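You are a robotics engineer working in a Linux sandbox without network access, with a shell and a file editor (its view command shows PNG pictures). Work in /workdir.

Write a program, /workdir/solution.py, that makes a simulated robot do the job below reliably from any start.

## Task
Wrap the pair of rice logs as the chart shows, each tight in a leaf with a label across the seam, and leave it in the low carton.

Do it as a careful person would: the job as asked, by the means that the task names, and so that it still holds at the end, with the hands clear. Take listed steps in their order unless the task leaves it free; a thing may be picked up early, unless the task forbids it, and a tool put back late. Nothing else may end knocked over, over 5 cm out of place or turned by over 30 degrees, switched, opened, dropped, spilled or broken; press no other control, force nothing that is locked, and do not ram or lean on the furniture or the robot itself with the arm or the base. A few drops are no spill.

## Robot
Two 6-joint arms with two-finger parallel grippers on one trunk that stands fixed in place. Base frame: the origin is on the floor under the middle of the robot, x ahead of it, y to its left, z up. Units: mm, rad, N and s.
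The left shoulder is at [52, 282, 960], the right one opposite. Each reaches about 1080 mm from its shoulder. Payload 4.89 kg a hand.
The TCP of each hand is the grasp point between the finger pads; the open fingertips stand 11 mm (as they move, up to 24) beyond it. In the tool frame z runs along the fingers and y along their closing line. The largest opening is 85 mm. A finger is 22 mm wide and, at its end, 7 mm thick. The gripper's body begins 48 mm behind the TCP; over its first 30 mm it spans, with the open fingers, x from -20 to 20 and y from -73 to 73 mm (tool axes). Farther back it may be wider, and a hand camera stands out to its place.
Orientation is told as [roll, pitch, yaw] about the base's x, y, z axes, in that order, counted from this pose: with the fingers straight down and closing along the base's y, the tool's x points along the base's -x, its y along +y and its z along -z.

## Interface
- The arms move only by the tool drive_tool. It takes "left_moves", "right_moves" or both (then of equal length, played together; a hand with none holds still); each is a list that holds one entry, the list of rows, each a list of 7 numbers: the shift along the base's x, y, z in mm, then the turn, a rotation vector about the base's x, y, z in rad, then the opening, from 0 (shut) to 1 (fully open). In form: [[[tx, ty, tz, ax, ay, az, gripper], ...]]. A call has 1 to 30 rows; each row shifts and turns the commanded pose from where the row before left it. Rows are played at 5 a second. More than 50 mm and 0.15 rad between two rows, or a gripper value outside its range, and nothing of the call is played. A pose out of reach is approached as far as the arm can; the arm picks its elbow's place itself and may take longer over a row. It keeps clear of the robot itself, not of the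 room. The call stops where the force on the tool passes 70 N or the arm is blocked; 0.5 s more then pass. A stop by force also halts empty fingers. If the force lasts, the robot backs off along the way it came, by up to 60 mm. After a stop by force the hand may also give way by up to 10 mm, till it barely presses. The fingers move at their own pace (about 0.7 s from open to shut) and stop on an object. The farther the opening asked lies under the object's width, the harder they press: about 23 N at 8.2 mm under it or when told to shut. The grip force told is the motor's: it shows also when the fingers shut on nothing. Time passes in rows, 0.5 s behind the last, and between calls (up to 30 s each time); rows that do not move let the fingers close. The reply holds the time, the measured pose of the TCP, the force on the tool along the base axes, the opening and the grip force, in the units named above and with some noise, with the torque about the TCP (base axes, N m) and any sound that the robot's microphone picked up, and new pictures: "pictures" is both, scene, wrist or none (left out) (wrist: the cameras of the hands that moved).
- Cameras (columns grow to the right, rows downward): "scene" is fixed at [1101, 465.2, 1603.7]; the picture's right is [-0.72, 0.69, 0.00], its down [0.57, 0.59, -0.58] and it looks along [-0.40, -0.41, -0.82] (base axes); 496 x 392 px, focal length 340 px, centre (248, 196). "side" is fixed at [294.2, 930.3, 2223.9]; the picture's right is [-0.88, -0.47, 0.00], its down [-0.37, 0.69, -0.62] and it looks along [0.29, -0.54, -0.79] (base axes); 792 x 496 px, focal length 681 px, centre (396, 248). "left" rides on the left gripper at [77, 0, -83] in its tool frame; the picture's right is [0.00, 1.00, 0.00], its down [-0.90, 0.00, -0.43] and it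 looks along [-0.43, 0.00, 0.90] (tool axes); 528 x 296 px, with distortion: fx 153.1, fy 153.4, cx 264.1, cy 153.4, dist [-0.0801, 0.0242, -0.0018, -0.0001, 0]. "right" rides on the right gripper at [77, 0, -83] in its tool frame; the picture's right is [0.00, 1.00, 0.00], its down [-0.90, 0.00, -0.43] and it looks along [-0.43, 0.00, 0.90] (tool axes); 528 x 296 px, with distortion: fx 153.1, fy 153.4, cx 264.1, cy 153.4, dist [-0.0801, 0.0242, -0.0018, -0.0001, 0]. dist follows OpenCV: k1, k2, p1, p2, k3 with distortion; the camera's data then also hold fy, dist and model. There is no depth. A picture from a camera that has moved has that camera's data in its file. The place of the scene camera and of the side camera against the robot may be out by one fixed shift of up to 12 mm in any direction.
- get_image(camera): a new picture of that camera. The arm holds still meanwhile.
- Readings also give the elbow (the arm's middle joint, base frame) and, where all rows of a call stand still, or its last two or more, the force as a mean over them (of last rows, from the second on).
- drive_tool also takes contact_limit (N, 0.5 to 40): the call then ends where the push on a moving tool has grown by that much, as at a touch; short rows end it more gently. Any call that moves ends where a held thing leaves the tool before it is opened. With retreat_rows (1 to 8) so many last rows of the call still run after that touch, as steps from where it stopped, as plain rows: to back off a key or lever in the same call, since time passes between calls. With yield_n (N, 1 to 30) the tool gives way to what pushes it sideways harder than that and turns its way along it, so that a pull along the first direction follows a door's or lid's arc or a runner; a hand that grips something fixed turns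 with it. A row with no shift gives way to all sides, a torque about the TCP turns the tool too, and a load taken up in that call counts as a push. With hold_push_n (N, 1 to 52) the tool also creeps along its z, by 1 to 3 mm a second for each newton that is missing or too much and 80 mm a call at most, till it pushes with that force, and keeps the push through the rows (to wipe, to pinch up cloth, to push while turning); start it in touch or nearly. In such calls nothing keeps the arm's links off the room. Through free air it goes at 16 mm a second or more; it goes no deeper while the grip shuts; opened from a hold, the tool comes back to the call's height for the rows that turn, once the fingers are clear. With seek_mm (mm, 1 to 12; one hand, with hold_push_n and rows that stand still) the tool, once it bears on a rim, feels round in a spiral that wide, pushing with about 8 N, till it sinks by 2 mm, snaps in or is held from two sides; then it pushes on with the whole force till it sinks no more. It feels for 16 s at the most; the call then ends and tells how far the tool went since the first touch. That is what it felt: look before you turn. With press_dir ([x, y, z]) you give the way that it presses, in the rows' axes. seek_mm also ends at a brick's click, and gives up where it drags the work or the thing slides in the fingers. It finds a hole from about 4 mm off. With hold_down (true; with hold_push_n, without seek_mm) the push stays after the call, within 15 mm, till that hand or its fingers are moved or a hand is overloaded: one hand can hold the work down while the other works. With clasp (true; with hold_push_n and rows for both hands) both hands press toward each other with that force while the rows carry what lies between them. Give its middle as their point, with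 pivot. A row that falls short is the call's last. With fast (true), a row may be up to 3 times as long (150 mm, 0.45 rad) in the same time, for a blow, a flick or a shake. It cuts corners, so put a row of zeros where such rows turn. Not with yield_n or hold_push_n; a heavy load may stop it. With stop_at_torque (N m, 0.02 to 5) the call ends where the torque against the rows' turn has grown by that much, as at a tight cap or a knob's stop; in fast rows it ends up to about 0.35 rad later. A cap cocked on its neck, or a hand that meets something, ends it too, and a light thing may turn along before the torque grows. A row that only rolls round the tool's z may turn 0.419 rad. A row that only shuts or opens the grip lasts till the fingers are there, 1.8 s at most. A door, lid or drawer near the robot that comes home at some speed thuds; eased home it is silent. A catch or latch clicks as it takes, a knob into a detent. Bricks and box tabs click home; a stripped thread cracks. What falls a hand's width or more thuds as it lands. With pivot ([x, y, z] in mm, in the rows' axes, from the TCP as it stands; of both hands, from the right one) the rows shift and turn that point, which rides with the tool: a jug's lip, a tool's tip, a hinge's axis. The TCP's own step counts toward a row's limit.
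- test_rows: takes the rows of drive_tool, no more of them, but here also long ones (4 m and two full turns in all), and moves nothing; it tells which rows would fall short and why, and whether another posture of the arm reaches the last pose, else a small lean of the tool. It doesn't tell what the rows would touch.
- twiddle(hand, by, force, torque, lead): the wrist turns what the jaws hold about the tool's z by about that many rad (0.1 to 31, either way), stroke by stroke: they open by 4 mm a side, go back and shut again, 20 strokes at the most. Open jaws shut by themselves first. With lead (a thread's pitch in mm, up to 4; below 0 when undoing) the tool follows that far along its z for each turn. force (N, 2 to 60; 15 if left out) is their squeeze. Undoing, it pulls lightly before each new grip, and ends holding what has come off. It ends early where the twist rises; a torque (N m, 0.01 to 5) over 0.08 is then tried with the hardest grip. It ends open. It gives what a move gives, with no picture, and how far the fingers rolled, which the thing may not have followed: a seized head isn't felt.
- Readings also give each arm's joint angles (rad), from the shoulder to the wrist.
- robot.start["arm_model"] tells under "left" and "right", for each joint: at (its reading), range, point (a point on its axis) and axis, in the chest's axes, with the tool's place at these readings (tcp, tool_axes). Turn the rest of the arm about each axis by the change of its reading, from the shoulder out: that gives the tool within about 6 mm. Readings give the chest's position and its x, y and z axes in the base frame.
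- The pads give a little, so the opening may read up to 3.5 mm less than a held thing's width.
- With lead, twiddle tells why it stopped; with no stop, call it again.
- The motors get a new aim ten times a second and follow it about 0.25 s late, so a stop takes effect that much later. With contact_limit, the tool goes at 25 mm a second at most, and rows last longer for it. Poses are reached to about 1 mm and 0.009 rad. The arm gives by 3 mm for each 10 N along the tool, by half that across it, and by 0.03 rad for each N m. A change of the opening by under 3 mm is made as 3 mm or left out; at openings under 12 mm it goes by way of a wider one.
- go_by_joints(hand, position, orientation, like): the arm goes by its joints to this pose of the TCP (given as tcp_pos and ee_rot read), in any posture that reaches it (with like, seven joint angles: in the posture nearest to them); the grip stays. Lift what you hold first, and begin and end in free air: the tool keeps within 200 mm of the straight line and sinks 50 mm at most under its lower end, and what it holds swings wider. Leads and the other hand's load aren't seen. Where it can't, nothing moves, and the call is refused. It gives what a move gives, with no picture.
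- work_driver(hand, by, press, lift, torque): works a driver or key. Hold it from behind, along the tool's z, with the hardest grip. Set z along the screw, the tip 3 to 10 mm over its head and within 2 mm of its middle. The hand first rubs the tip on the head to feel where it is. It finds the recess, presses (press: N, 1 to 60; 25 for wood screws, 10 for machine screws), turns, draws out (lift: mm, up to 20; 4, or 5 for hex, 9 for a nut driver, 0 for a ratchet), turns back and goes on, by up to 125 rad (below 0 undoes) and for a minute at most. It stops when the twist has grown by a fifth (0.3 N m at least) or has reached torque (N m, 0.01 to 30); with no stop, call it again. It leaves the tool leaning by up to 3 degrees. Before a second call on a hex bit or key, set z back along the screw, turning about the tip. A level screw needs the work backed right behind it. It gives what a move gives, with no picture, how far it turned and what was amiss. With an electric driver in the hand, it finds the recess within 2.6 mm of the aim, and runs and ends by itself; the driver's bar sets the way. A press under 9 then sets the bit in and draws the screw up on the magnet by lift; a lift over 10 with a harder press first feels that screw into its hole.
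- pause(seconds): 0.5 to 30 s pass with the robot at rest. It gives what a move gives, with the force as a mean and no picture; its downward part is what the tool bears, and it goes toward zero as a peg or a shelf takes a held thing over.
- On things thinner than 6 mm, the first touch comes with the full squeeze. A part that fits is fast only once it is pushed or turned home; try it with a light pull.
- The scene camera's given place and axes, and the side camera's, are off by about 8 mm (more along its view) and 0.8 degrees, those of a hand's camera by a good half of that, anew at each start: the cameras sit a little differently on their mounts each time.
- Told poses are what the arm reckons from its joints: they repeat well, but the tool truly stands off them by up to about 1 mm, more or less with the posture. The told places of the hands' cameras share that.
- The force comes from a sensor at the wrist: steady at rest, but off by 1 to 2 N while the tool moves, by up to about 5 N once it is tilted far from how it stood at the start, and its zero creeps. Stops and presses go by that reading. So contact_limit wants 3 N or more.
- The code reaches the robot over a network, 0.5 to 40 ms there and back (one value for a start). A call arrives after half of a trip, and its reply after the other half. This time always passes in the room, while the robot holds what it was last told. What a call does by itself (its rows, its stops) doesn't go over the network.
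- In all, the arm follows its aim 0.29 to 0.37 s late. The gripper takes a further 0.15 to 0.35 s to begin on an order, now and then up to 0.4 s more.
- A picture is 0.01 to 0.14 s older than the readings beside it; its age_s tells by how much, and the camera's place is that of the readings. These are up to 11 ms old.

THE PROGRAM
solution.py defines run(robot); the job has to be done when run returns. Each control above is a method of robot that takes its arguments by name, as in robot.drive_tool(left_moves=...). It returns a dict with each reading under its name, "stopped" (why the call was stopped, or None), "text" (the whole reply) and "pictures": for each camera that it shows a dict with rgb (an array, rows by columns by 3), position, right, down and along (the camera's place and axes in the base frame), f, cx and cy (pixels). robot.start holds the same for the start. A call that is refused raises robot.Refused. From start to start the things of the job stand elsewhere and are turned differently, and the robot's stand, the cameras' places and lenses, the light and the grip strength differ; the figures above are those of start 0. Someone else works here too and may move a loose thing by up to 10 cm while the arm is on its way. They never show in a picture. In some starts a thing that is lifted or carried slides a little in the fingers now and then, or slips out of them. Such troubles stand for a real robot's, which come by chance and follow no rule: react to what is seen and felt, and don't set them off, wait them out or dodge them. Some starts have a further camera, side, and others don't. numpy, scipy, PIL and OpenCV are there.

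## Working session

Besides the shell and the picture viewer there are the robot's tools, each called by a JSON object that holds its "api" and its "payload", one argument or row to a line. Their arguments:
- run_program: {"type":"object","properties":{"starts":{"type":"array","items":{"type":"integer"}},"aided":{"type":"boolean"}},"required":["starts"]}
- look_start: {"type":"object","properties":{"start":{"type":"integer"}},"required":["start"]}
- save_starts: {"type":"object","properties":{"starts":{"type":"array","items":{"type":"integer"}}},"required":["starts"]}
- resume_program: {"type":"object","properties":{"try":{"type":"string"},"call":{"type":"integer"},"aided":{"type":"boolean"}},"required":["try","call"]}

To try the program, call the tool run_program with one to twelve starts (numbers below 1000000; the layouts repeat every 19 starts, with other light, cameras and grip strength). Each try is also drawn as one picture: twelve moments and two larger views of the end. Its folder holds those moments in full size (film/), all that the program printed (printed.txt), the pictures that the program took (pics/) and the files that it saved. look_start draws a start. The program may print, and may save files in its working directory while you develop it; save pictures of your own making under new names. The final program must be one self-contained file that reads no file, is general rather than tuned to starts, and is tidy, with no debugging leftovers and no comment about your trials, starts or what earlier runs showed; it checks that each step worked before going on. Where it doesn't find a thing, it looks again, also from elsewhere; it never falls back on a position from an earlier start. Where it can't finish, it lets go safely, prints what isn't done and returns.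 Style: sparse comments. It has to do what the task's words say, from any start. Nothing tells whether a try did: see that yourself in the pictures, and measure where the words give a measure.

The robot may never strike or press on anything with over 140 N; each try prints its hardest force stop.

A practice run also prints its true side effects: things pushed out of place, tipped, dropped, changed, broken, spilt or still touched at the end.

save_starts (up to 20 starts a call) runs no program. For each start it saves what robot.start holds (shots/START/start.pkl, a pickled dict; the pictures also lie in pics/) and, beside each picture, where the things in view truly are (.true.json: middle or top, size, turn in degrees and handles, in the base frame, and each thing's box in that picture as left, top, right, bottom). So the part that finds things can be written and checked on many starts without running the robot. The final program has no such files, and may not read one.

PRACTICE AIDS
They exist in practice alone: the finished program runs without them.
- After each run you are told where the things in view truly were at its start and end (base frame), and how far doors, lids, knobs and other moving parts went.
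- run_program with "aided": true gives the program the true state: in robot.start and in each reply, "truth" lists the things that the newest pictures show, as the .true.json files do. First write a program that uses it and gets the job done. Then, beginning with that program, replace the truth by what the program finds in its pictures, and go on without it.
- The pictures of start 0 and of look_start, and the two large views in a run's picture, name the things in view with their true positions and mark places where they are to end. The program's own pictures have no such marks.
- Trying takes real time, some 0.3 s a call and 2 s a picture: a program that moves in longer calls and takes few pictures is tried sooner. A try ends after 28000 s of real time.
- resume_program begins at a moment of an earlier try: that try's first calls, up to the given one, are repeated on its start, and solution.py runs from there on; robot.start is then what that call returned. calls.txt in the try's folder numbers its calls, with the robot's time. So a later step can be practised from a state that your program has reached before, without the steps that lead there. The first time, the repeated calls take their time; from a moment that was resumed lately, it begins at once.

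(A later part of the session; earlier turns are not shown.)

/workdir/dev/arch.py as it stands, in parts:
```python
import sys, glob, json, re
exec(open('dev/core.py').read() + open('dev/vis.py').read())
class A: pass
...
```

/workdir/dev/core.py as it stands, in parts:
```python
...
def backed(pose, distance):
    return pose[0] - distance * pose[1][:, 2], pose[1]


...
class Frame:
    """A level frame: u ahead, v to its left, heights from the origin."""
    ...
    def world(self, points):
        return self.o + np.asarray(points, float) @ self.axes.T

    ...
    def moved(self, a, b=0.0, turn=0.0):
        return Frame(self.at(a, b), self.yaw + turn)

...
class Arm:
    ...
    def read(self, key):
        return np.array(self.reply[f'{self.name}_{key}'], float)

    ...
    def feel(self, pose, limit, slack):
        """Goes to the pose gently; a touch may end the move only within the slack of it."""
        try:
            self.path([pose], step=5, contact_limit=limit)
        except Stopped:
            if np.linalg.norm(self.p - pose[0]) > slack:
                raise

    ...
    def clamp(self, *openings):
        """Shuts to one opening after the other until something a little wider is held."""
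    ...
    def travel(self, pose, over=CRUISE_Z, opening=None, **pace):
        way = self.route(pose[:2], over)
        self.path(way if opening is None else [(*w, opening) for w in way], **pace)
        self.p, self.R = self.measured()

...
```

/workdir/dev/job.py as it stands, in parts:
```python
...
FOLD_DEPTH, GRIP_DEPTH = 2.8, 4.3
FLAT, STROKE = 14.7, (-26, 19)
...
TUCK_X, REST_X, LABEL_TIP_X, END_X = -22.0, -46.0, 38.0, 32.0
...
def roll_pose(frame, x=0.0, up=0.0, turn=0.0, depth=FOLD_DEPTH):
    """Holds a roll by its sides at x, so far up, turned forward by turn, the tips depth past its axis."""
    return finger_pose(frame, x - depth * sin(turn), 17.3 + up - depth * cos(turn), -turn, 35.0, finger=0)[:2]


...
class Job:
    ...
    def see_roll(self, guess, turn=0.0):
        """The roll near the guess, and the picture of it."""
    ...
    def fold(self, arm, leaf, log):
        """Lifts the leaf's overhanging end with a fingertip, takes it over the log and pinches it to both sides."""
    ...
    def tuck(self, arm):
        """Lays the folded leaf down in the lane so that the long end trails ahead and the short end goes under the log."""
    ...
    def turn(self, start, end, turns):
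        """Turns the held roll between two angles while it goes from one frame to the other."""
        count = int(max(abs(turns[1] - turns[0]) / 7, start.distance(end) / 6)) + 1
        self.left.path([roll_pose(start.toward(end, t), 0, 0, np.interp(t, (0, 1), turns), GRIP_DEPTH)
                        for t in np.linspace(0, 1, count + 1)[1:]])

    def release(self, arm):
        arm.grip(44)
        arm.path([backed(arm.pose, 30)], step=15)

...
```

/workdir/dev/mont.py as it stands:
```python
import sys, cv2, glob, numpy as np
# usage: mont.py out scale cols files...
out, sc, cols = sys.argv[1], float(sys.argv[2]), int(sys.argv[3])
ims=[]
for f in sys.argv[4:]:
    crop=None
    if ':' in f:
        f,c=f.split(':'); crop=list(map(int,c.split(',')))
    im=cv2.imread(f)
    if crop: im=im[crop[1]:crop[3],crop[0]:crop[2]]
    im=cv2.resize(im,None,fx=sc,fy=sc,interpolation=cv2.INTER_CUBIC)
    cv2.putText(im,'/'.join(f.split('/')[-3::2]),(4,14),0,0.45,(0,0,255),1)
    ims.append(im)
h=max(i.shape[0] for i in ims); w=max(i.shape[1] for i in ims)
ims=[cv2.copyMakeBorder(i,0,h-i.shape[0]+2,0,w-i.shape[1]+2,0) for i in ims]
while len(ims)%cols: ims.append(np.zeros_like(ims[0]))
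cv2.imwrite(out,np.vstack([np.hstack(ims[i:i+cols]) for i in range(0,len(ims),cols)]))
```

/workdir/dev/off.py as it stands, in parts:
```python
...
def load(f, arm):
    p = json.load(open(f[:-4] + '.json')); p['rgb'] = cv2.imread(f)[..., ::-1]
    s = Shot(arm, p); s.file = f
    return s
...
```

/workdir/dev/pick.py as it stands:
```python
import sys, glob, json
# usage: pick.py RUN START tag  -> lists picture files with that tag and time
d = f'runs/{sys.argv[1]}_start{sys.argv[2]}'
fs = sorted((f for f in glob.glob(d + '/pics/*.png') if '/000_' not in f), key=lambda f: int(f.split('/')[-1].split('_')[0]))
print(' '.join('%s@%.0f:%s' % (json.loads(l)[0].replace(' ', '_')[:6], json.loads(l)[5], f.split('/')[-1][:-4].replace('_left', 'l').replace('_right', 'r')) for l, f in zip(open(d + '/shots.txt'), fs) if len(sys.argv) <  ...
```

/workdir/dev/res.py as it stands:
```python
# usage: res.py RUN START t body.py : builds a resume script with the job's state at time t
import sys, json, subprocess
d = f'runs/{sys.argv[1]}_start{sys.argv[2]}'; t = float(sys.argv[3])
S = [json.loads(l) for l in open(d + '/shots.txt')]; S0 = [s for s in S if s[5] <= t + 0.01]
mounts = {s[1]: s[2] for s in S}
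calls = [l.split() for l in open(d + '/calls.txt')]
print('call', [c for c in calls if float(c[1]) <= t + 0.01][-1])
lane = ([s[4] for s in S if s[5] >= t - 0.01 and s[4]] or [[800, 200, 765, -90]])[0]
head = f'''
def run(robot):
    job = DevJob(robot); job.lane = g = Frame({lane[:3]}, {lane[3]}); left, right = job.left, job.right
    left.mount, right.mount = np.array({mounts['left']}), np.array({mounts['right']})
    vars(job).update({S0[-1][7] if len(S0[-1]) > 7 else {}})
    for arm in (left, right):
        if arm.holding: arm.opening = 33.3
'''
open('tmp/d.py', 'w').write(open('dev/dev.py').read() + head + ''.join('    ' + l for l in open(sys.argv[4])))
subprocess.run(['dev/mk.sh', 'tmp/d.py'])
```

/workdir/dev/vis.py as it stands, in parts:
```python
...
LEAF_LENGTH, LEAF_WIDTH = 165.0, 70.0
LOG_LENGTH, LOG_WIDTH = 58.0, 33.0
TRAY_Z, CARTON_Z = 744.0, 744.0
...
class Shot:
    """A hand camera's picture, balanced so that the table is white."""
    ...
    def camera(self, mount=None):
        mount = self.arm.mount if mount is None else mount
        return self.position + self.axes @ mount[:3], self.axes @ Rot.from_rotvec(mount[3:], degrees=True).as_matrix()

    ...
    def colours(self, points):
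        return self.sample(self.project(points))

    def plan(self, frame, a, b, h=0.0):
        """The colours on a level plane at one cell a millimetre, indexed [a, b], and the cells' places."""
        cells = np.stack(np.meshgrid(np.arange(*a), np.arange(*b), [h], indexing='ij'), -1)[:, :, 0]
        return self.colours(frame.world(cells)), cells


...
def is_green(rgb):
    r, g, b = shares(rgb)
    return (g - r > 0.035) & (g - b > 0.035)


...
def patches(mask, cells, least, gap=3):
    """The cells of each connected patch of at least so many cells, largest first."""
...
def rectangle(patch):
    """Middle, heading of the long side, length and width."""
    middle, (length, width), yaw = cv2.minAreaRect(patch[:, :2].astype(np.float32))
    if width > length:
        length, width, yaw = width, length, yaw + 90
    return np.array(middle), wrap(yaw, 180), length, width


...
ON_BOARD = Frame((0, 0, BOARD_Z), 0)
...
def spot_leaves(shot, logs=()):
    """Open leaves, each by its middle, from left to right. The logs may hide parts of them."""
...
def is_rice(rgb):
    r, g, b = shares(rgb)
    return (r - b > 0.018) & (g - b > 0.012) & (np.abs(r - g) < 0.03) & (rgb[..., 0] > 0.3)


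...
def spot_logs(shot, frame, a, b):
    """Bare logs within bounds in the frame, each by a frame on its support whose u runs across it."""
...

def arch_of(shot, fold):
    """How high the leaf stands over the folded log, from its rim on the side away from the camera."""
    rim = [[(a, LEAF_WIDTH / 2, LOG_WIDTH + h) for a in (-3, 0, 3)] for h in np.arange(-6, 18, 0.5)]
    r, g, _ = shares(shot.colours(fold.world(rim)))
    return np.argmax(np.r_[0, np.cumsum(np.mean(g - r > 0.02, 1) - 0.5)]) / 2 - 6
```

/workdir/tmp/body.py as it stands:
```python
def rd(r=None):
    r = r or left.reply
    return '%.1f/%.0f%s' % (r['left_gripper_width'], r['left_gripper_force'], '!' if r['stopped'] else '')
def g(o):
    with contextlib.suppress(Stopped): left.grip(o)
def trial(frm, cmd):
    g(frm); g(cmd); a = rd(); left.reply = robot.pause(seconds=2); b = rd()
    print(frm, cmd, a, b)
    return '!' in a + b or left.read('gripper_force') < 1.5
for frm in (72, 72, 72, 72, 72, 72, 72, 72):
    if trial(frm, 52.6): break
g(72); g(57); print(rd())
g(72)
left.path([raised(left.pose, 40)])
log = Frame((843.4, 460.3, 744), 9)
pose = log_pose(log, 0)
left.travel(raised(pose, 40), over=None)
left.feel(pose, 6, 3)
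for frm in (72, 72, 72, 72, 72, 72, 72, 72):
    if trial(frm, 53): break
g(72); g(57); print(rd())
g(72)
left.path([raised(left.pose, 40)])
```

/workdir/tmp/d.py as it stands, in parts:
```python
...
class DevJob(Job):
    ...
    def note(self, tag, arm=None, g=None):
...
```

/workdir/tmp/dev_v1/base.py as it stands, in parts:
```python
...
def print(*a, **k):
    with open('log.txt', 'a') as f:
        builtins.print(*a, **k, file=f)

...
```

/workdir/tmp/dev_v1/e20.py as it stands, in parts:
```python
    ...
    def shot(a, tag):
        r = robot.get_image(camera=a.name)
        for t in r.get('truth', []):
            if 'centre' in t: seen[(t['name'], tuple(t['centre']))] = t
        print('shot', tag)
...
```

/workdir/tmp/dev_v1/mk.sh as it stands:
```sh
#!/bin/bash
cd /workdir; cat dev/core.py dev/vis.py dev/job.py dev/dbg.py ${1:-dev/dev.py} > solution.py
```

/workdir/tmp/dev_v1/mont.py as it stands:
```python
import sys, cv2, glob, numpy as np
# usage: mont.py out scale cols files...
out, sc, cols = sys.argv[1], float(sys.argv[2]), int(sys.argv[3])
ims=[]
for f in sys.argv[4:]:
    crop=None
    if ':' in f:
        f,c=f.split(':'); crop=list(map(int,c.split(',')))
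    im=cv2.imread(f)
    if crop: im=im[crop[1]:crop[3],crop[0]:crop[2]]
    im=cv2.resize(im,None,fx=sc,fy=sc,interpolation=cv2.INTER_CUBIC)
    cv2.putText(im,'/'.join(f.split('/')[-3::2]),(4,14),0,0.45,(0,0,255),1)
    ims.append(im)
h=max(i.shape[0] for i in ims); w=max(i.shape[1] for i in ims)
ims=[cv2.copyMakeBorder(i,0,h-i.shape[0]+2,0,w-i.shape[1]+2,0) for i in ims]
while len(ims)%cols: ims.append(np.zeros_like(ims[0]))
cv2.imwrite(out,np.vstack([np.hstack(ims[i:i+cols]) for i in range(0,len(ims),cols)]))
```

View /workdir/tmp/m.png

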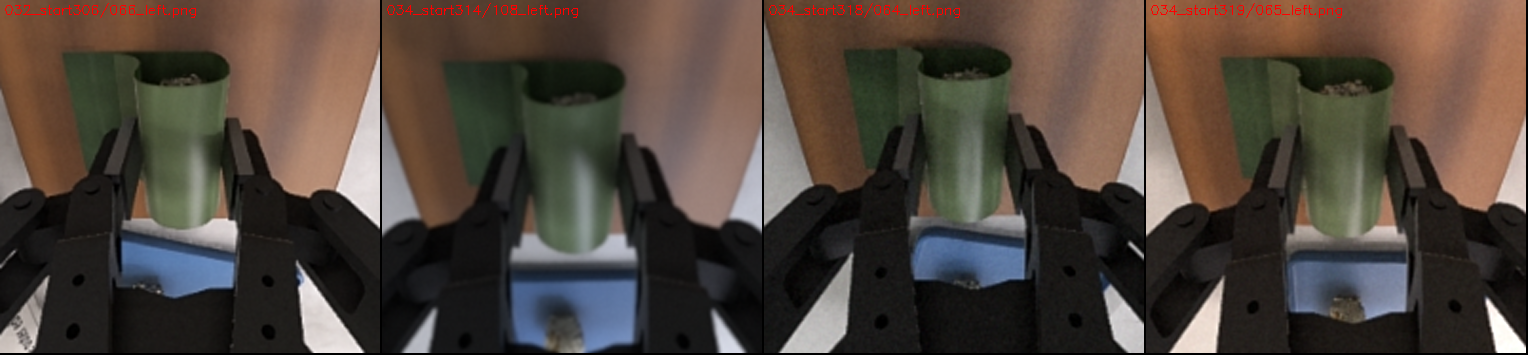

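```bash
cd /workdir; python3 - <<'E'
s=open('dev/vis.py').read()
i=s.index('def arch_of')
s=s[:i]+'''def arch_of(shot, fold):
    """How high the leaf stands over the folded log, from its rim on the side away from the camera."""
    rim = [[(a, LEAF_WIDTH / 2, LOG_WIDTH + h) for a in (-4, 0, 4)] for h in np.arange(-6, 18, 0.5)]
    return np.argmax(np.r_[0, np.cumsum(is_green(shot.colours(fold.world(rim))).any(1) - 0.5)]) / 2 - 6
'''
open('dev/vis.py','w').write(s)
E
python3 dev/arch.py; cat runs/040_start323/log.txt | sed -n 36,60p | cut -c1-140; python3 dev/pick.py 040 323 290 400
```

```text
2,28:1.5(-1) 2,29:-1.0(-2) 2,29:0.5(-1) 2,29:0.5(0) 2,29:1.0(-1) 2,29:1.5(-1) 2,29:1.5(1) 2,29:2.0(1) 2,29:2.0(2) 2,29:2.5(2) 2,30:0.0(-1) 2,30:0.0(-1) 2,30:0.0(-0) 2,30:0.5(-1) 2,30:0.5(-1) 2,30:1.0(0) 2,30:1.0(0) 2,30:1.0(1) 2,30:1.0(1) 2,30:1.0(2) 2,30:1.5(-0) 2,30:1.5(1) 2,30:2.0(1) 2,30:2.0(1) 2,30:2.0(2) 2,31:0.0(-1) 2,31:0.5(-1) 2,31:0.5(0) 2,31:0.5(1) 2,31:1.5(-0) 2,31:1.5(1) 2,31:1.5(3) 2,31:2.5(1) 2,32:0.5(1) 2,32:1.0(-1) 2,32:1.0(-0) 2,32:2.5(1) 2,33:0.5(-1) 2,33:1.5(-1) 2,33:1.5(1) 2,33:2.5(0) 2,34:0.0(-0) 2,34:1.0(-1) 2,34:1.0(1) 2,34:1.0(1) 2,34:2.0(3) 3,30:2.5(2) 3,34:1.5(-1) 3,43:3.0(2) 4,24:3.0(1) 4,25:2.5(0) 4,25:3.0(0) 6,21:5.0(1) 6,26:4.5(-0) 7,19:7.5(3) 8,18:7.5(-1)
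packed [-1.   0.3  0. ] 0
log t281 Fz0 w55.6 g7
bed fit 0.99
bed [29.7  2.7] 1.4
spare [(10, 'left'), (10, 'right')]
lane [-32.  52.] -103 left
hung t307 Fz-2 w42.0 g0
fold t311 Fz1 w34.8 g6
hung t320 Fz-0 w34.8 g5
hung t326 Fz2 w36.8 g13
drawn t330 Fz6 w35.6 g10
roll [-19.1   1.8] yaw -1.8 tail 33 turn 180 fit 1.00 0.96
take t343 Fz8 w36.0 g8
Trying again: the leaf has come open
trouble
Trying again: the leaf has slid off the board
trouble
Trying again: the leaf has slid off the board
trouble
Trying again: the leaf has slid off the board
trouble
Trying again: the leaf has slid off the board
trouble
Not done: 1 of the two rolls not wrapped, labelled and packed, since the leaf has slid off the board.
leaf_w@291:198l roll@337:217l roll@358:227l log@363:233l log@366:238l log@370:242l log@373:246l log@376:250l
```

```bash
cd /workdir; python3 - <<'E'
import json
for l in open('runs/040_start323/trace.txt'):
    t=json.loads(l)
    if 325<t[2]<360: print(t[1][:2], t[2], t[3], t[4], t[5], t[6], t[7], t[8], t[9] and t[9][:80])
E
c=:140,40,400,250; d=runs/040_start323/pics; python3 dev/mont.py tmp/m.png 2 3 $d/198_left.png$c $d/217_left.png$c $d/227_left.png$c;  awk '$2>=325 && $2<=360' runs/040_start323/calls.txt | cut -c1-30 | tr '\n' ';'
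```

```text
['tuck', 'roll_up'] 325.5 [785.4, 92.3, 805.9] [0.9, -0.5, -0.3] [0.2, 0.3, -0.0] [-1.0, -6.7, 1.8] 36.8 12.9 None
['tuck', 'roll_up'] 328.0 [788.2, 104.7, 798.3] [0.9, -1.0, 1.3] [0.2, 0.1, 0.1] [-0.5, -4.5, 4.6] 35.6 10.1 None
['tuck', 'roll_up'] 329.9 [791.8, 120.3, 798.3] [0.3, -2.0, 1.2] [-0.2, 0.3, 0.1] [-0.7, -6.9, 5.7] 35.6 10.3 None
['grip', 'tuck'] 332.6 [791.8, 120.3, 798.3] [-0.0, -2.4, 1.9] [-0.2, 0.3, 0.1] [-0.4, -4.2, 2.7] 41.6 0.0 None
['tuck', 'roll_up'] 335.1 [785.3, 92.0, 828.3] [0.1, -0.3, -0.6] [-0.2, 0.3, 0.1] [-0.6, -4.5, 0.8] 41.6 0.1 None
['travel', 'find'] 337.0 [774.3, 111.3, 847.7] [0.4, -0.6, -1.0] [-0.1, 0.0, -0.2] [0.5, -0.6, 0.0] 84.8 0.0 None
['travel', 'take'] 338.8 [801.1, 152.5, 831.7] [0.2, 0.7, -0.1] [-0.0, 0.1, 0.2] [0.8, 2.4, 0.0] 46.0 0.0 None
['feel', 'take'] 341.1 [797.6, 137.1, 799.3] [-0.2, -0.3, 0.8] [-0.0, 0.1, -0.4] [0.7, 2.0, 2.1] 46.4 1.2 None
['grip', 'clamp'] 342.9 [797.6, 137.1, 799.3] [-0.2, -1.4, 4.5] [-0.2, -0.1, -0.4] [-0.5, -2.7, 8.0] 36.0 8.3 None
['turn', 'stroke'] 347.6 [798.6, 149.6, 800.2] [2.9, 1.9, 4.2] [0.5, -0.5, 0.1] [1.5, 0.6, 11.6] 38.7 4.0 None
['grip', 'release'] 354.3 [798.6, 149.6, 800.2] [3.6, 0.8, 6.6] [0.6, -0.7, 0.1] [-1.2, -2.9, 3.4] 48.8 0.6 None
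['release', 'stroke'] 355.6 [796.4, 140.1, 828.6] [0.8, 1.8, -1.8] [0.3, 0.0, 0.1] [-0.2, -2.2, -0.1] 44.5 0.1 None
['travel', 'find'] 357.6 [780.9, 139.5, 847.7] [1.0, 1.3, -1.7] [0.2, -0.1, 0.1] [0.3, -0.3, 0.0] 85.2 0.0 None
['grip', 'let_go'] 358.5 [599.8, -435.3, 979.6] [0.7, 0.8, 0.0] [-0.1, 0.0, 0.1] [0.7, -1.1, -0.3] 85.2 0.0 None
['grip', 'let_go'] 359.5 [781.9, 140.8, 846.0] [0.0, 0.0, -0.1] [0.0, 0.0, 0.0] [0.5, 0.0, -0.2] 85.2 0.1 None
175 325.5 s drive_tool;176 328.0 s drive_tool;177 329.9 s drive_tool;178 332.6 s drive_tool;179 335.1 s drive_tool;180 337.0 s drive_tool;181 337.0 s get_image;182 338.8 s drive_tool;183 341.1 s drive_tool;184 342.9 s drive_tool;185 344.5 s drive_tool;186 347.6 s drive_tool;187 354.3 s drive_tool;188 355.6 s drive_tool;189 357.6 s drive_tool;190 357.6 s get_image;191 358.5 s drive_tool;192 359.5 s drive_tool;
```

View /workdir/tmp/m.png

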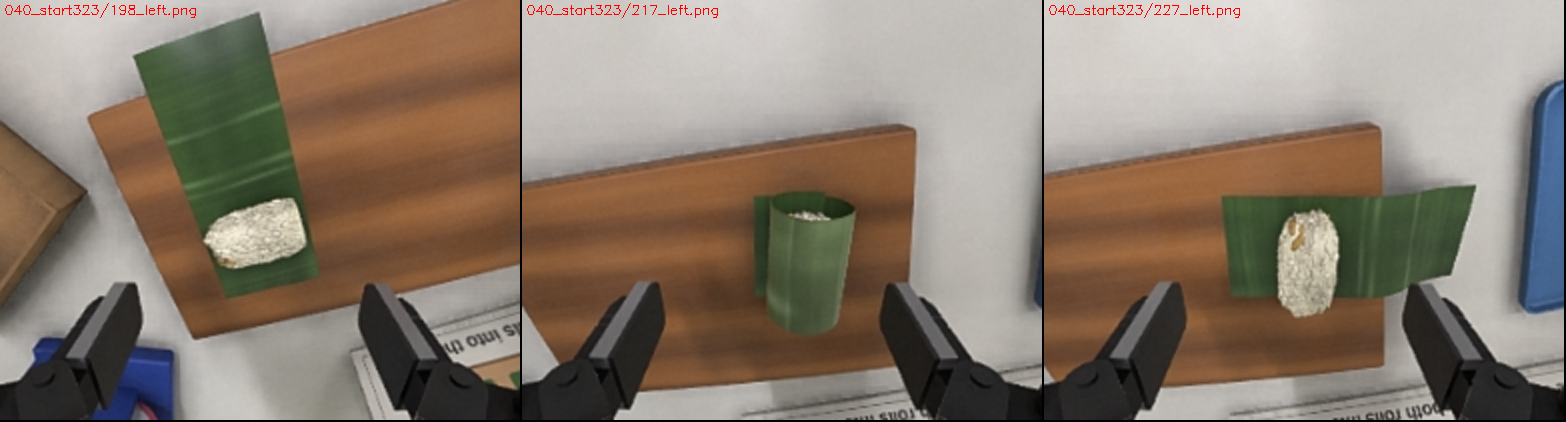

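```bash
cd /workdir; python3 - <<'E'
s=open('dev/res.py').read()
s=s.replace("    for arm in (left, right):\n","    job.lane = g\n    for arm in (left, right):\n")
open('dev/res.py','w').write(s)
E
cat > tmp/b.py <<'E'
job.note('hung', left, g)
job.tuck(left)
roll, shot = job.see_roll(g.moved(TUCK_X + 5))
roll = Frame(roll.o, g.yaw)
arm, pose = left, roll_pose(roll, 0, 0, -26, GRIP_DEPTH)
arm.travel(backed(pose, 36), over=None, opening=46)
arm.feel(pose, 7, 2.5); job.note('hung', left, g)
arm.clamp(33.3); job.note('hung', left, g)
job.turn(roll, g.moved(REST_X), STROKE); job.note('hung', left, g)
job.release(left); job.note('hung', left, g)
E
python3 dev/res.py 040 323 320 tmp/b.py
```

```text
call ['174', '319.9', 's', 'drive_tool']
```

{"api": "resume_program", "payload": {
  "try": "040_start323",
  "call": 174,
  "aided": true
}}

```text
start 323: the program ran to its end; ended at 347 s after 20 calls; force stops 0; side effects: none; picture: runs/043_start323/film.png
truly, at the start (base frame, mm): low carton top [732.0, -216.0, 744.0], turned -65.0 degrees; long banana leaf middle [794.0, 118.0, 765.0], its own corners [[879.0, 147.0, 765.0], [714.0, 159.0, 765.0], [709.0, 89.0, 765.0], [874.0, 77.0, 765.0]], 100% lying open; long banana leaf middle [785.0, -2.0, 765.0], its own corners [[870.0, 27.0, 765.0], [705.0, 40.0, 765.0], [700.0, -30.0, 765.0], [865.0, -43.0, 765.0]], 100% lying open; sticky rice log middle [785.0, 369.0, 760.0], turned 2.0 degrees; sticky rice log middle [855.0, 371.0, 760.0], turned 2.0 degrees; sticky label middle [892.0, -252.0, 834.0], its own corners [[871.0, -263.0, 858.0], [896.0, -275.0, 858.0], [913.0, -242.0, 809.0], [888.0, -230.0, 809.0]], 73% lying open; sticky label middle [941.0, -276.0, 834.0], its own corners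 [[920.0, -287.0, 858.0], [945.0, -300.0, 858.0], [961.0, -266.0, 809.0], [936.0, -254.0, 809.0]], 70% lying open; low carton middle [732.0, -216.0, 760.0], turned -65.0 degrees; small blue tray middle [820.0, 370.0, 745.0], turned -88.0 degrees; wrapping board middle [817.0, 56.0, 752.0], turned -94.0 degrees
truly, at the end (base frame, mm): low carton top [732.0, -216.0, 744.0], turned -65.0 degrees; long banana leaf middle [745.0, -243.0, 763.0], its own corners [[775.0, -222.0, 781.0], [777.0, -235.0, 747.0], [716.0, -269.0, 747.0], [713.0, -254.0, 782.0]], 26% lying open; long banana leaf middle [802.0, 161.0, 777.0], its own corners [[832.0, 128.0, 765.0], [838.0, 169.0, 768.0], [770.0, 184.0, 767.0], [763.0, 143.0, 766.0]], 32% lying open; sticky rice log middle [746.0, -238.0, 761.0], turned -65.0 degrees; sticky rice log middle [801.0, 165.0, 783.0], turned -103.0 degrees; sticky label middle [741.0, -237.0, 771.0], its own corners [[746.0, -217.0, 754.0], [722.0, -231.0, 755.0], [738.0, -262.0, 767.0], [763.0, -250.0, 766.0]], 71% lying open; sticky label middle [941.0, -276.0, 834.0], its own corners [[920.0, -287.0, 858.0], [945.0, -300.0, 858.0], [961.0, -266.0, 809.0], [936.0, -254.0, 809.0]], 70% lying open; wrapping board middle [817.0, 56.0, 752.0], turned -94.0 degrees; small blue tray middle [820.0, 370.0, 745.0], turned -88.0 degrees; wrapping chart middle [1074.0, 243.0, 873.0], turned -90.0 degrees; low carton middle [732.0, -216.0, 760.0], turned -65.0 degrees; label holder middle [947.0, -203.0, 791.0], turned -27.0 degrees
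```

```bash
cd /workdir; cat runs/043_start323/log.txt;  python3 - <<'E'
import json
for l in open('runs/043_start323/trace.txt'):
    t=json.loads(l)
    if 333<t[2]<360: print(t[1][:2], t[2], t[4], t[6], t[7], t[8], t[9] and t[9][:80])
E
c=:164,70,364,270; python3 dev/mont.py tmp/m.png 1.9 4 $(ls runs/043_start323/pics/*left.png | sed "s/$/$c/")
```

```text
hung t320 Fz-0 w34.8 g6 | in(101/103 h77 b-0) out(64/67 h20 b3) top 120 log(84 -1 h101) box 34
hung t326 Fz2 w36.8 g13 | in(-12/-9 h3 b-1) out(14/13 h0 b2) top 52 log(2 -1 h31) box 47
drawn t330 Fz6 w35.6 g10 | in(-28/-27 h1 b-1) out(13/13 h0 b2) top 39 log(-19 -1 h18) box 45
roll [-19.3   0.8] yaw -1.0 tail 33 turn 180 fit 1.00 0.94 | in(-28/-27 h2 b-1) out(13/13 h0 b2) top 37 log(-15 -1 h18) box 47
hung t341 Fz0 w46.4 g0 | in(-28/-27 h2 b-1) out(13/13 h0 b2) top 36 log(-15 -1 h18) box 47
hung t342 Fz4 w36.8 g13 | in(-29/-28 h1 b-1) out(13/13 h0 b2) top 37 log(-18 -1 h17) box 47
hung t344 Fz3 w36.0 g11 | in(-61/-62 h12 b-1) out(-26/-25 h0 b2) top 37 log(-44 -1 h18) box 39
hung t347 Fz0 w43.9 g0 | in(-68/-67 h2 b-1) out(-26/-25 h0 b2) top 36 log(-55 -1 h18) box 47
['tuck', 'run'] 334.7 [0.4, 0.0, -0.4] [-0.8, -4.1, 0.4] 41.6 0.1 None
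['travel', 'find'] 336.6 [0.3, -0.4, -0.6] [0.4, -0.3, 0.1] 85.2 0.1 None
['travel', 'run'] 338.5 [-0.4, 0.7, -0.5] [1.2, 2.4, 0.1] 46.4 0.0 None
['feel', 'run'] 340.8 [0.2, -0.4, 0.1] [1.4, 2.5, 0.4] 46.4 0.0 None
['grip', 'clamp'] 342.1 [0.2, -0.6, 1.7] [0.6, 2.0, 3.9] 36.8 13.2 None
['turn', 'run'] 344.3 [0.6, -1.0, 1.0] [-0.2, -4.6, 3.1] 36.0 10.7 None
['grip', 'release'] 345.7 [0.5, -0.5, 0.4] [-0.4, -2.6, 0.6] 43.9 0.0 None
['release', 'run'] 347.0 [0.2, -0.5, -0.6] [-0.3, -2.7, 0.5] 43.9 0.1 None
```

View /workdir/tmp/m.png

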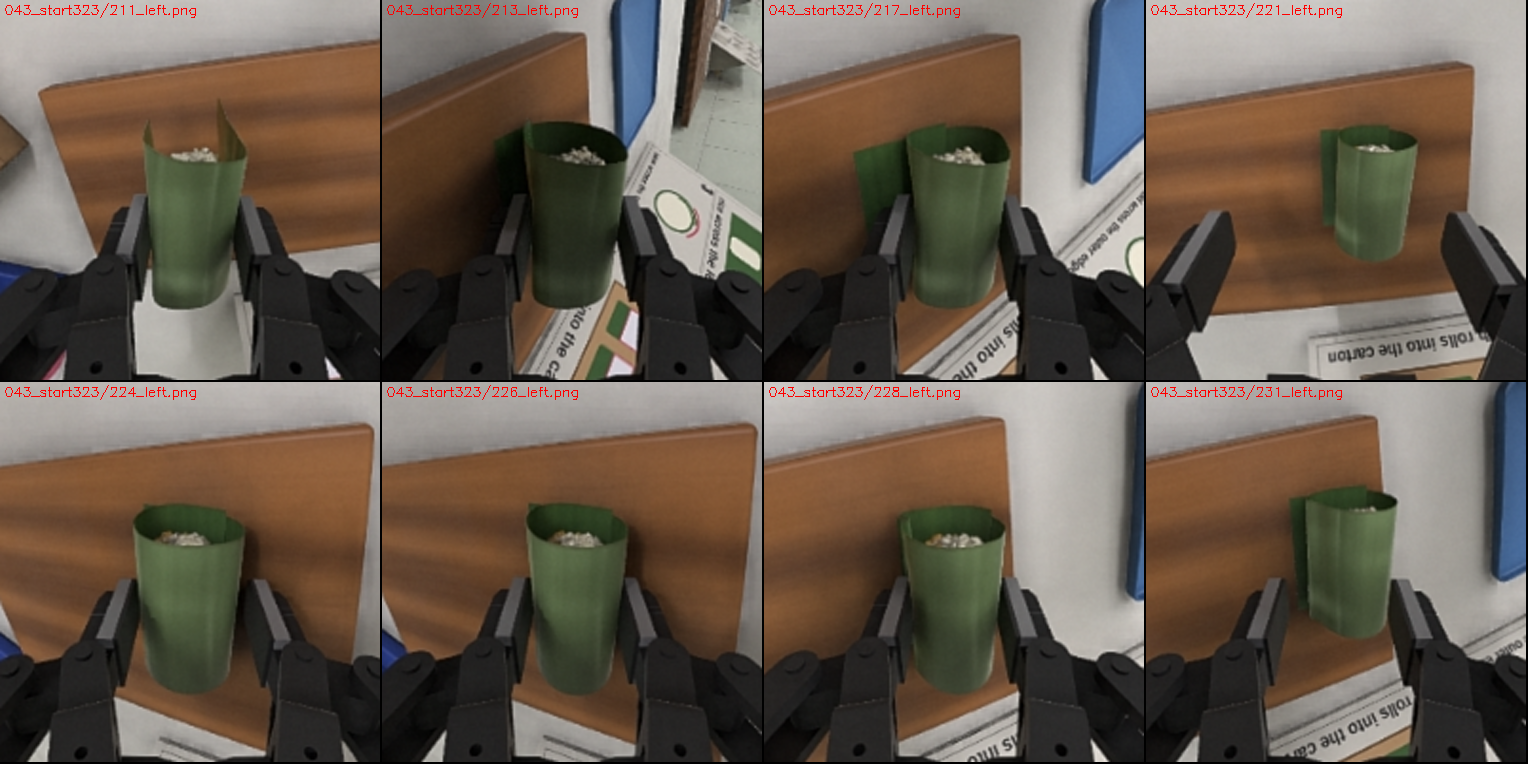

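```bash
cd /workdir; cat > dev/est.py <<'E'
import re, glob, sys
for f in sorted(glob.glob('runs/034*/log.txt') + glob.glob('runs/032*/log.txt')):
    out = ''
    for l in open(f):
        if l.startswith('drawn'):
            if out: print(out)
            out = f[5:17].replace('_start', '_')
        if l.startswith('landed'): out += ' L'
        m = re.match(r'roll \[ *(-?[\d.]+) +(-?[\d.]+) *\].*tail (\d+).*log\((-?\d+) (-?\d+) h(\d+)', l)
        if m and out: out += ' %+.0f' % (float(m[1]) - float(m[4])) + ('@%s t%s' % (m[4], m[3]) if 'L' not in out else '')
    print(out)
E
python3 dev/est.py | cut -c1-110
```

```text
032_304 +1@-16 t37 +1@-46 t22 +0@-46 t22 L +2 +0 +0 +1 +1 +0
032_304 +0@-14 t39 +0@-42 t22 +1@-42 t22 L +2 -0 +0 +0 -0 +1
032_305 -2@-18 t42 +0@-42 t23 +1@-42 t23 L +0 -0 -1 -0 -2 +1
032_305 -65@-29 t90 -64@-29 t90 -66@-29 t90 -65@-29 t90 -64@-29 t90
032_306 -1@-15 t37 +1@-47 t22 +1@-47 t22 L +1 -1 -1 +0 +1 +1
032_306 -2@-16 t42 +1@-47 t28 +1@-47 t28 L +1 +0 -1 +0 -0 +1
032_307 -1@-16 t36 +1@-46 t22 +0@-46 t22 L +1 -1 -1 -2 -2 +0
032_307 +0@-17 t36 +0@-45 t22 +0@-45 t22 L -0 -0 -1 -1 -1 +2
032_308 +0@-15 t36 -1@-44 t22 -0@-44 t21 L -0 -2 -2 -3 -2 -1
032_308 -1@-20 t48 -2@-4 t31 -1@-44 t17 -1@-44 t18 L -1 -1 -2 -2 -1 -1
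032_309 -0@-15 t37 -1@-42 t20 -1@-42 t20 L -1 -1 -1 +0 +0 +2
032_309 +2@-16 t37 +0@-43 t21 +0@-43 t21 L +2 -0 +0 +0 -0 +1
032_310 -2@-14 t39 +0@-42 t21 +1@-42 t19 L +2 -2 -1 -1 -1 -1 -0 +0
032_310 -2@-16 t34 -1@-43 t18 -1@-43 t19 L -1 -0 -1 -2 +0 +0
032_311 -2@-15 t36 +1@-45 t20 +0@-45 t21 L +2 -0 -0 -1 -1 +1
032_311 -2@-16 t35 +0@-47 t22 +1@-47 t22 L +1 +0 -1 -1 -1 -1 -1 +0
032_312 -1@-17 t34 -0@-46 t18 -0@-46 t19 L +1 +0 +0 -1 -1 +2
032_312 -2@-15 t44 +0@2 t24 +2@-47 t26 +2@-47 t26 L +1 -2 -1 -2 -0 -0
032_313 -1@-16 t42 -0@-45 t27 -1@-45 t27 L +1 -0 -0 -0 -1 +1
032_313 -2@-16 t43 +2@-48 t28 +2@-48 t28 L +1 -0 -1 -0 +1 +2
034_211 -3@-16 t32 -2@-46 t18 -2@-46 t19 L +2 -1 -2 -1 -0 -0 -1
034_211 -1@-16 t37 +1@-45 t20 +1@-45 t20 L +3 -1 -3 -2 -0 +1
034_314 -5@-15 t43 -0@-5 t27 +1@-46 t27 +1@-46 t27 L +1 +1 -1 +1 +0 -0
034_314 -5@-17 t34 -3@-44 t21 -1@-44 t20 L
034_315 -3@-15 t35 -0@-44 t22 -1@-44 t22 L +1 -0 -2 -0 -3
034_315 -4@-15 t35 -1@-46 t23 -1@-46 t22 L +1 -1 -1 -1 -1 +2
034_317 -1@-17 t40 +2@-43 t20 +3@-43 t19 L +6 -1 -0 +1 +1 +3
034_317 -1@-16 t33 -0@-45 t18 -0@-45 t19 L +3 -2 +2 +1 +2 -0 +2
034_318 -3@-15 t29 -1@-46 t18 -1@-46 t19 L +2 -1 -2 +1 -3 +2
034_318 -1@-16 t32 -2@-45 t18 -2@-45 t19 L +3 +3 +2 +4 +4 +6 +4 +5 +1 +3 +2 +5 +5 +5 +4 +4 +6 +5 +5 +7 +8 +7 +
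034_319 -0@-18 t34 +1@-44 t18 +1@-44 t18 L +3 +2 +0 +5 +2
034_319 +1@-17 t35 +0@-43 t19 +1@-43 t19 L +3 +2 +1 +2 +2
034_320 +0@-16 t38 +0@-42 t19 +0@-42 t19 L +2 +0 +0 +1 +1 +2
034_320 -0@-16 t39 +2@-43 t18 +2@-43 t19 L +2 +1 +0 +1 -1 +2
034_321 -3@-15 t33 -2@-46 t21 -3@-46 t21 L +3 -0 -1 -2 +0 -1 +1
034_321 -2@-15 t35 -1@-45 t20 -1@-45 t21 L +3 -0 -2 -1 +0
034_322 -2@-15 t32 -2@-43 t18 -2@-43 t18 L +2 -2 -0 +1 +2 +2
034_322 -1@-15 t31 -2@-45 t19 -2@-45 t19 L +6 +1 -4 +1 -1 +0
```

```bash
cd /workdir; python3 - <<'E'
import json, glob, collections
v=[]
for d in sorted(glob.glob('runs/040_*')):
    o=''
    for l in open(d+'/trace.txt'):
        t=json.loads(l)
        if t[1]==['grip','clamp','take'] and t[2]<520: o+=' %.1f'%t[4][2]
    print(d[-3:],o)
E
grep -n -B2 -A6 'not in sight' runs/040_start324/log.txt | head -30 | cut -c1-100; python3 dev/pick.py 040 324 240 330
```

```text
323  -0.2 -0.5 0.4 -0.4 0.5 0.1 0.5 4.5
324  0.1 -0.9 0.6 0.3 0.5 -0.3 -0.1 -0.1 0.5 -0.1 1.2 0.4 1.1 0.5
326  -0.4 -0.6 0.1 -0.0 -0.2 -0.0 0.4 2.1 -0.3 -0.5 -1.0 -1.0 0.3 -0.0 -0.4 0.4 -0.3 0.8 0.5 0.5 0.1 0.3 0.6
329  -0.0 -0.6 0.4 -0.3 -0.2 0.7 -0.8 0.9 1.0 -0.2 0.9 0.5 -0.6 0.5
333  0.5 -0.1 0.3 0.2 -0.0 0.2 1.0 0.2 0.4 -0.0 0.9 -0.3 1.8 0.2
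335  0.5 0.9 -0.9 -0.1 -0.7 -0.6 -0.3 1.0 0.2 -0.3 -0.0 0.1 -0.2
337  1.5 0.6 -0.0 0.3 0.2 0.4 -0.4 0.1 0.3 0.7 -0.6 0.9 -0.8 -0.0
338  -0.2 0.2 0.3 0.6 0.7 -0.8 -0.3 0.4 0.5 -0.9 0.3 0.2 -0.3 0.6 -0.2
36-aim [0.4 0.6 0. ] 0.81
37-packed [0.7 1.  0. ] 0
38:Trying again: the log is not in sight
39-trouble
40:Trying again: the log is not in sight
41-trouble
42:Trying again: the log is not in sight
43-trouble
44-log t319 Fz1 w55.6 g7
45-bed fit 0.92
46-bed [29.1  0. ] 0.8
47-spare [(-64, 'left'), (0, 'right')]
48-lane [-32.  68.] -115 right
roll@248:169l roll@255:172r aim@264:179r packed@272:186r log@277:189l log@279:191l log@282:193l log@286:198l log@288:200l log@291:202l log@295:206l log@297:208l log@300:210l log@304:215l log@306:217l log@309:219l log@311:221l log@312:223l log@314:225l leaf_w@329:237l
```

```bash
cd /workdir; d=runs/040_start324/pics; python3 dev/mont.py tmp/m.png 1 3 $d/189_left.png $d/191_left.png $d/193_left.png $d/215_left.png $d/217_left.png $d/219_left.png $d/221_left.png $d/223_left.png $d/225_left.png
```

```text
(no output)
```

View /workdir/tmp/m.png

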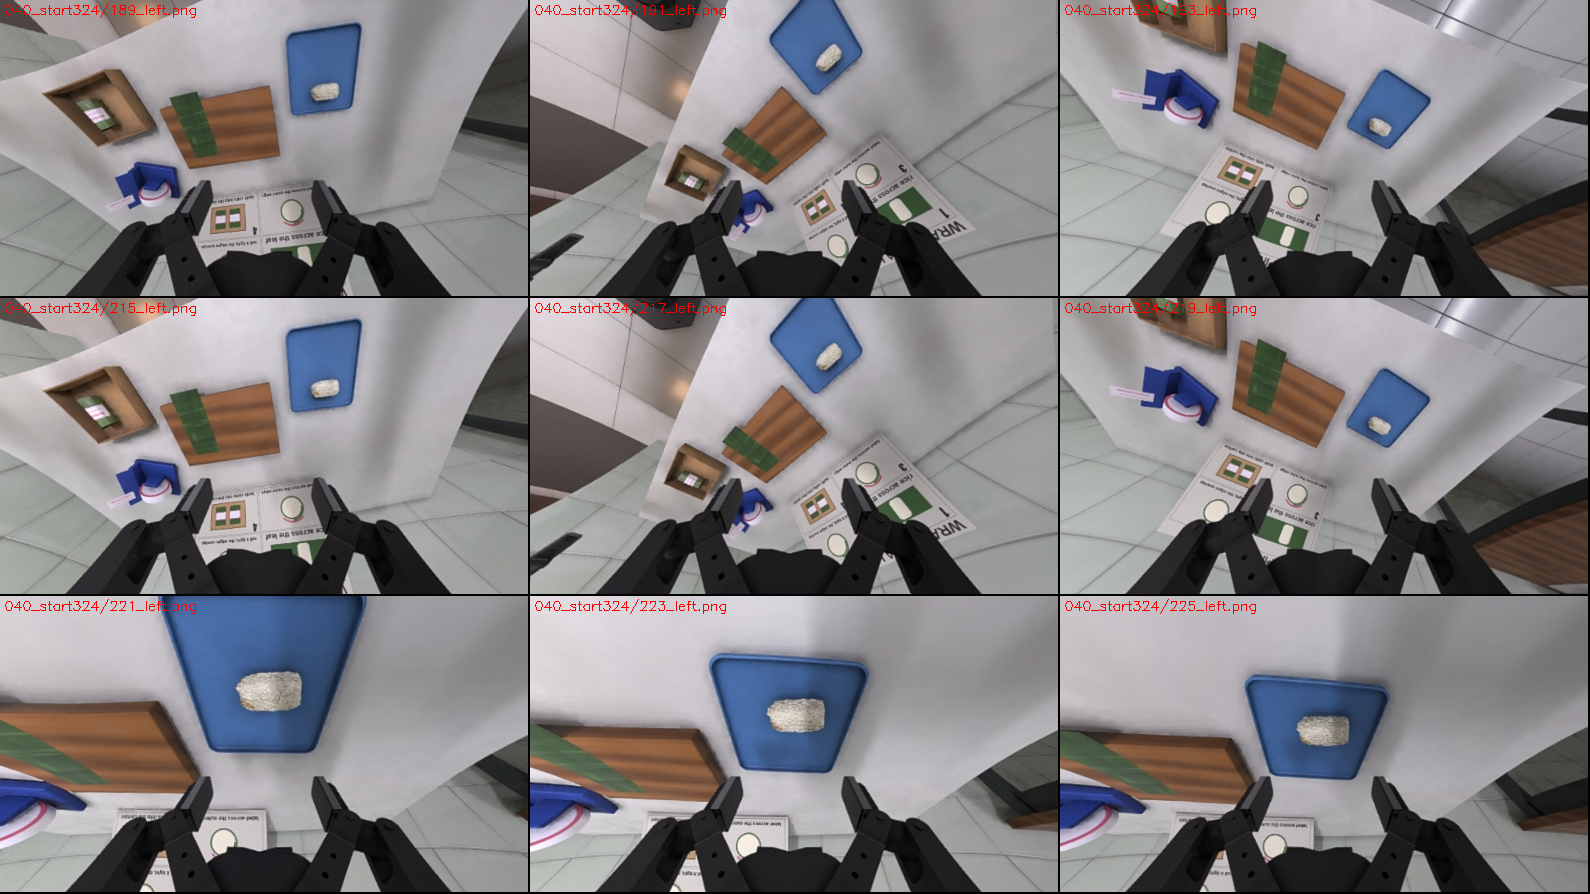

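```bash
cd /workdir; cat > dev/ld.py <<'E'
import sys, glob, json, re
exec(open('dev/core.py').read() + open('dev/vis.py').read())
np.set_printoptions(precision=1, suppress=True, linewidth=200)
class A: pass
def shots(d, tags=None):
    fs = sorted((f for f in glob.glob(d + '/pics/*.png') if '/000_' not in f), key=lambda f: int(f.split('/')[-1].split('_')[0]))
    for l, f in zip(open(d + '/shots.txt'), fs):
        s = json.loads(l)
        if tags and s[0] not in tags: continue
        pic = json.load(open(f[:-4] + '.json')); pic['rgb'] = cv2.imread(f)[..., ::-1]
        arm = A(); arm.mount = np.array(s[2])
        yield f, s, Shot(arm, pic)
E
cat > tmp/t.py <<'E'
exec(open('dev/ld.py').read())
ims=[]
for f, s, shot in shots('runs/040_start324', ['log']):
    if not 276 < s[5] < 310: continue
    logs = spot_logs(shot, Frame((0, 0, TRAY_Z), 0), (560, 975), (-200, 700))
    rgb, cells = shot.plan(ON_BOARD, (600, 1050), (-350, 500))
    print(f[-12:], [l.o for l in logs], [l.o for l in spot_leaves(shot, logs)], [np.round(rectangle(p)[2:]) for p in patches(is_green(rgb), cells, 2500, 5)])
    if len(ims) < 3:
        rgb, cells = shot.plan(Frame((0, 0, TRAY_Z), 0), (650, 975), (-200, 600), 18.5)
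        im = np.clip(np.nan_to_num(rgb) * 200, 0, 255).astype(np.uint8)[..., ::-1].copy()
        m = im.copy(); m[is_rice(cv2.GaussianBlur(rgb, (0, 0), 1.2))] = (0, 0, 255); m[is_green(rgb)] = (0, 255, 0)
        ims.append(np.hstack([im, m]))
cv2.imwrite('tmp/m.png', np.vstack(ims))
E
python3 tmp/t.py
```

```text
189_left.png [] [array([ 831.5, -125.9,  765. ])] [array([161.,  68.])]
191_left.png [] [array([ 830.6, -126. ,  765. ])] [array([160.,  67.])]
193_left.png [] [array([ 831.5, -125.7,  765. ])] [array([161.,  67.])]
198_left.png [] [array([ 831.5, -125.8,  765. ])] [array([161.,  68.])]
200_left.png [] [array([ 831. , -126.6,  765. ])] [array([161.,  68.])]
202_left.png [] [array([ 831.3, -125.8,  765. ])] [array([161.,  67.])]
206_left.png [] [array([ 831.3, -125.8,  765. ])] [array([161.,  69.])]
208_left.png [] [array([ 830.5, -126. ,  765. ])] [array([161.,  67.])]
210_left.png [] [array([ 832. , -125.4,  765. ])] [array([161.,  67.])]
215_left.png [] [array([ 831.5, -126.1,  765. ])] [array([161.,  68.])]
217_left.png [] [array([ 830.9, -125.8,  765. ])] [array([161.,  67.])]
219_left.png [array([838.1, 188.6, 744. ])] [array([ 831.7, -125.8,  765. ])] [array([161.,  67.])]
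```

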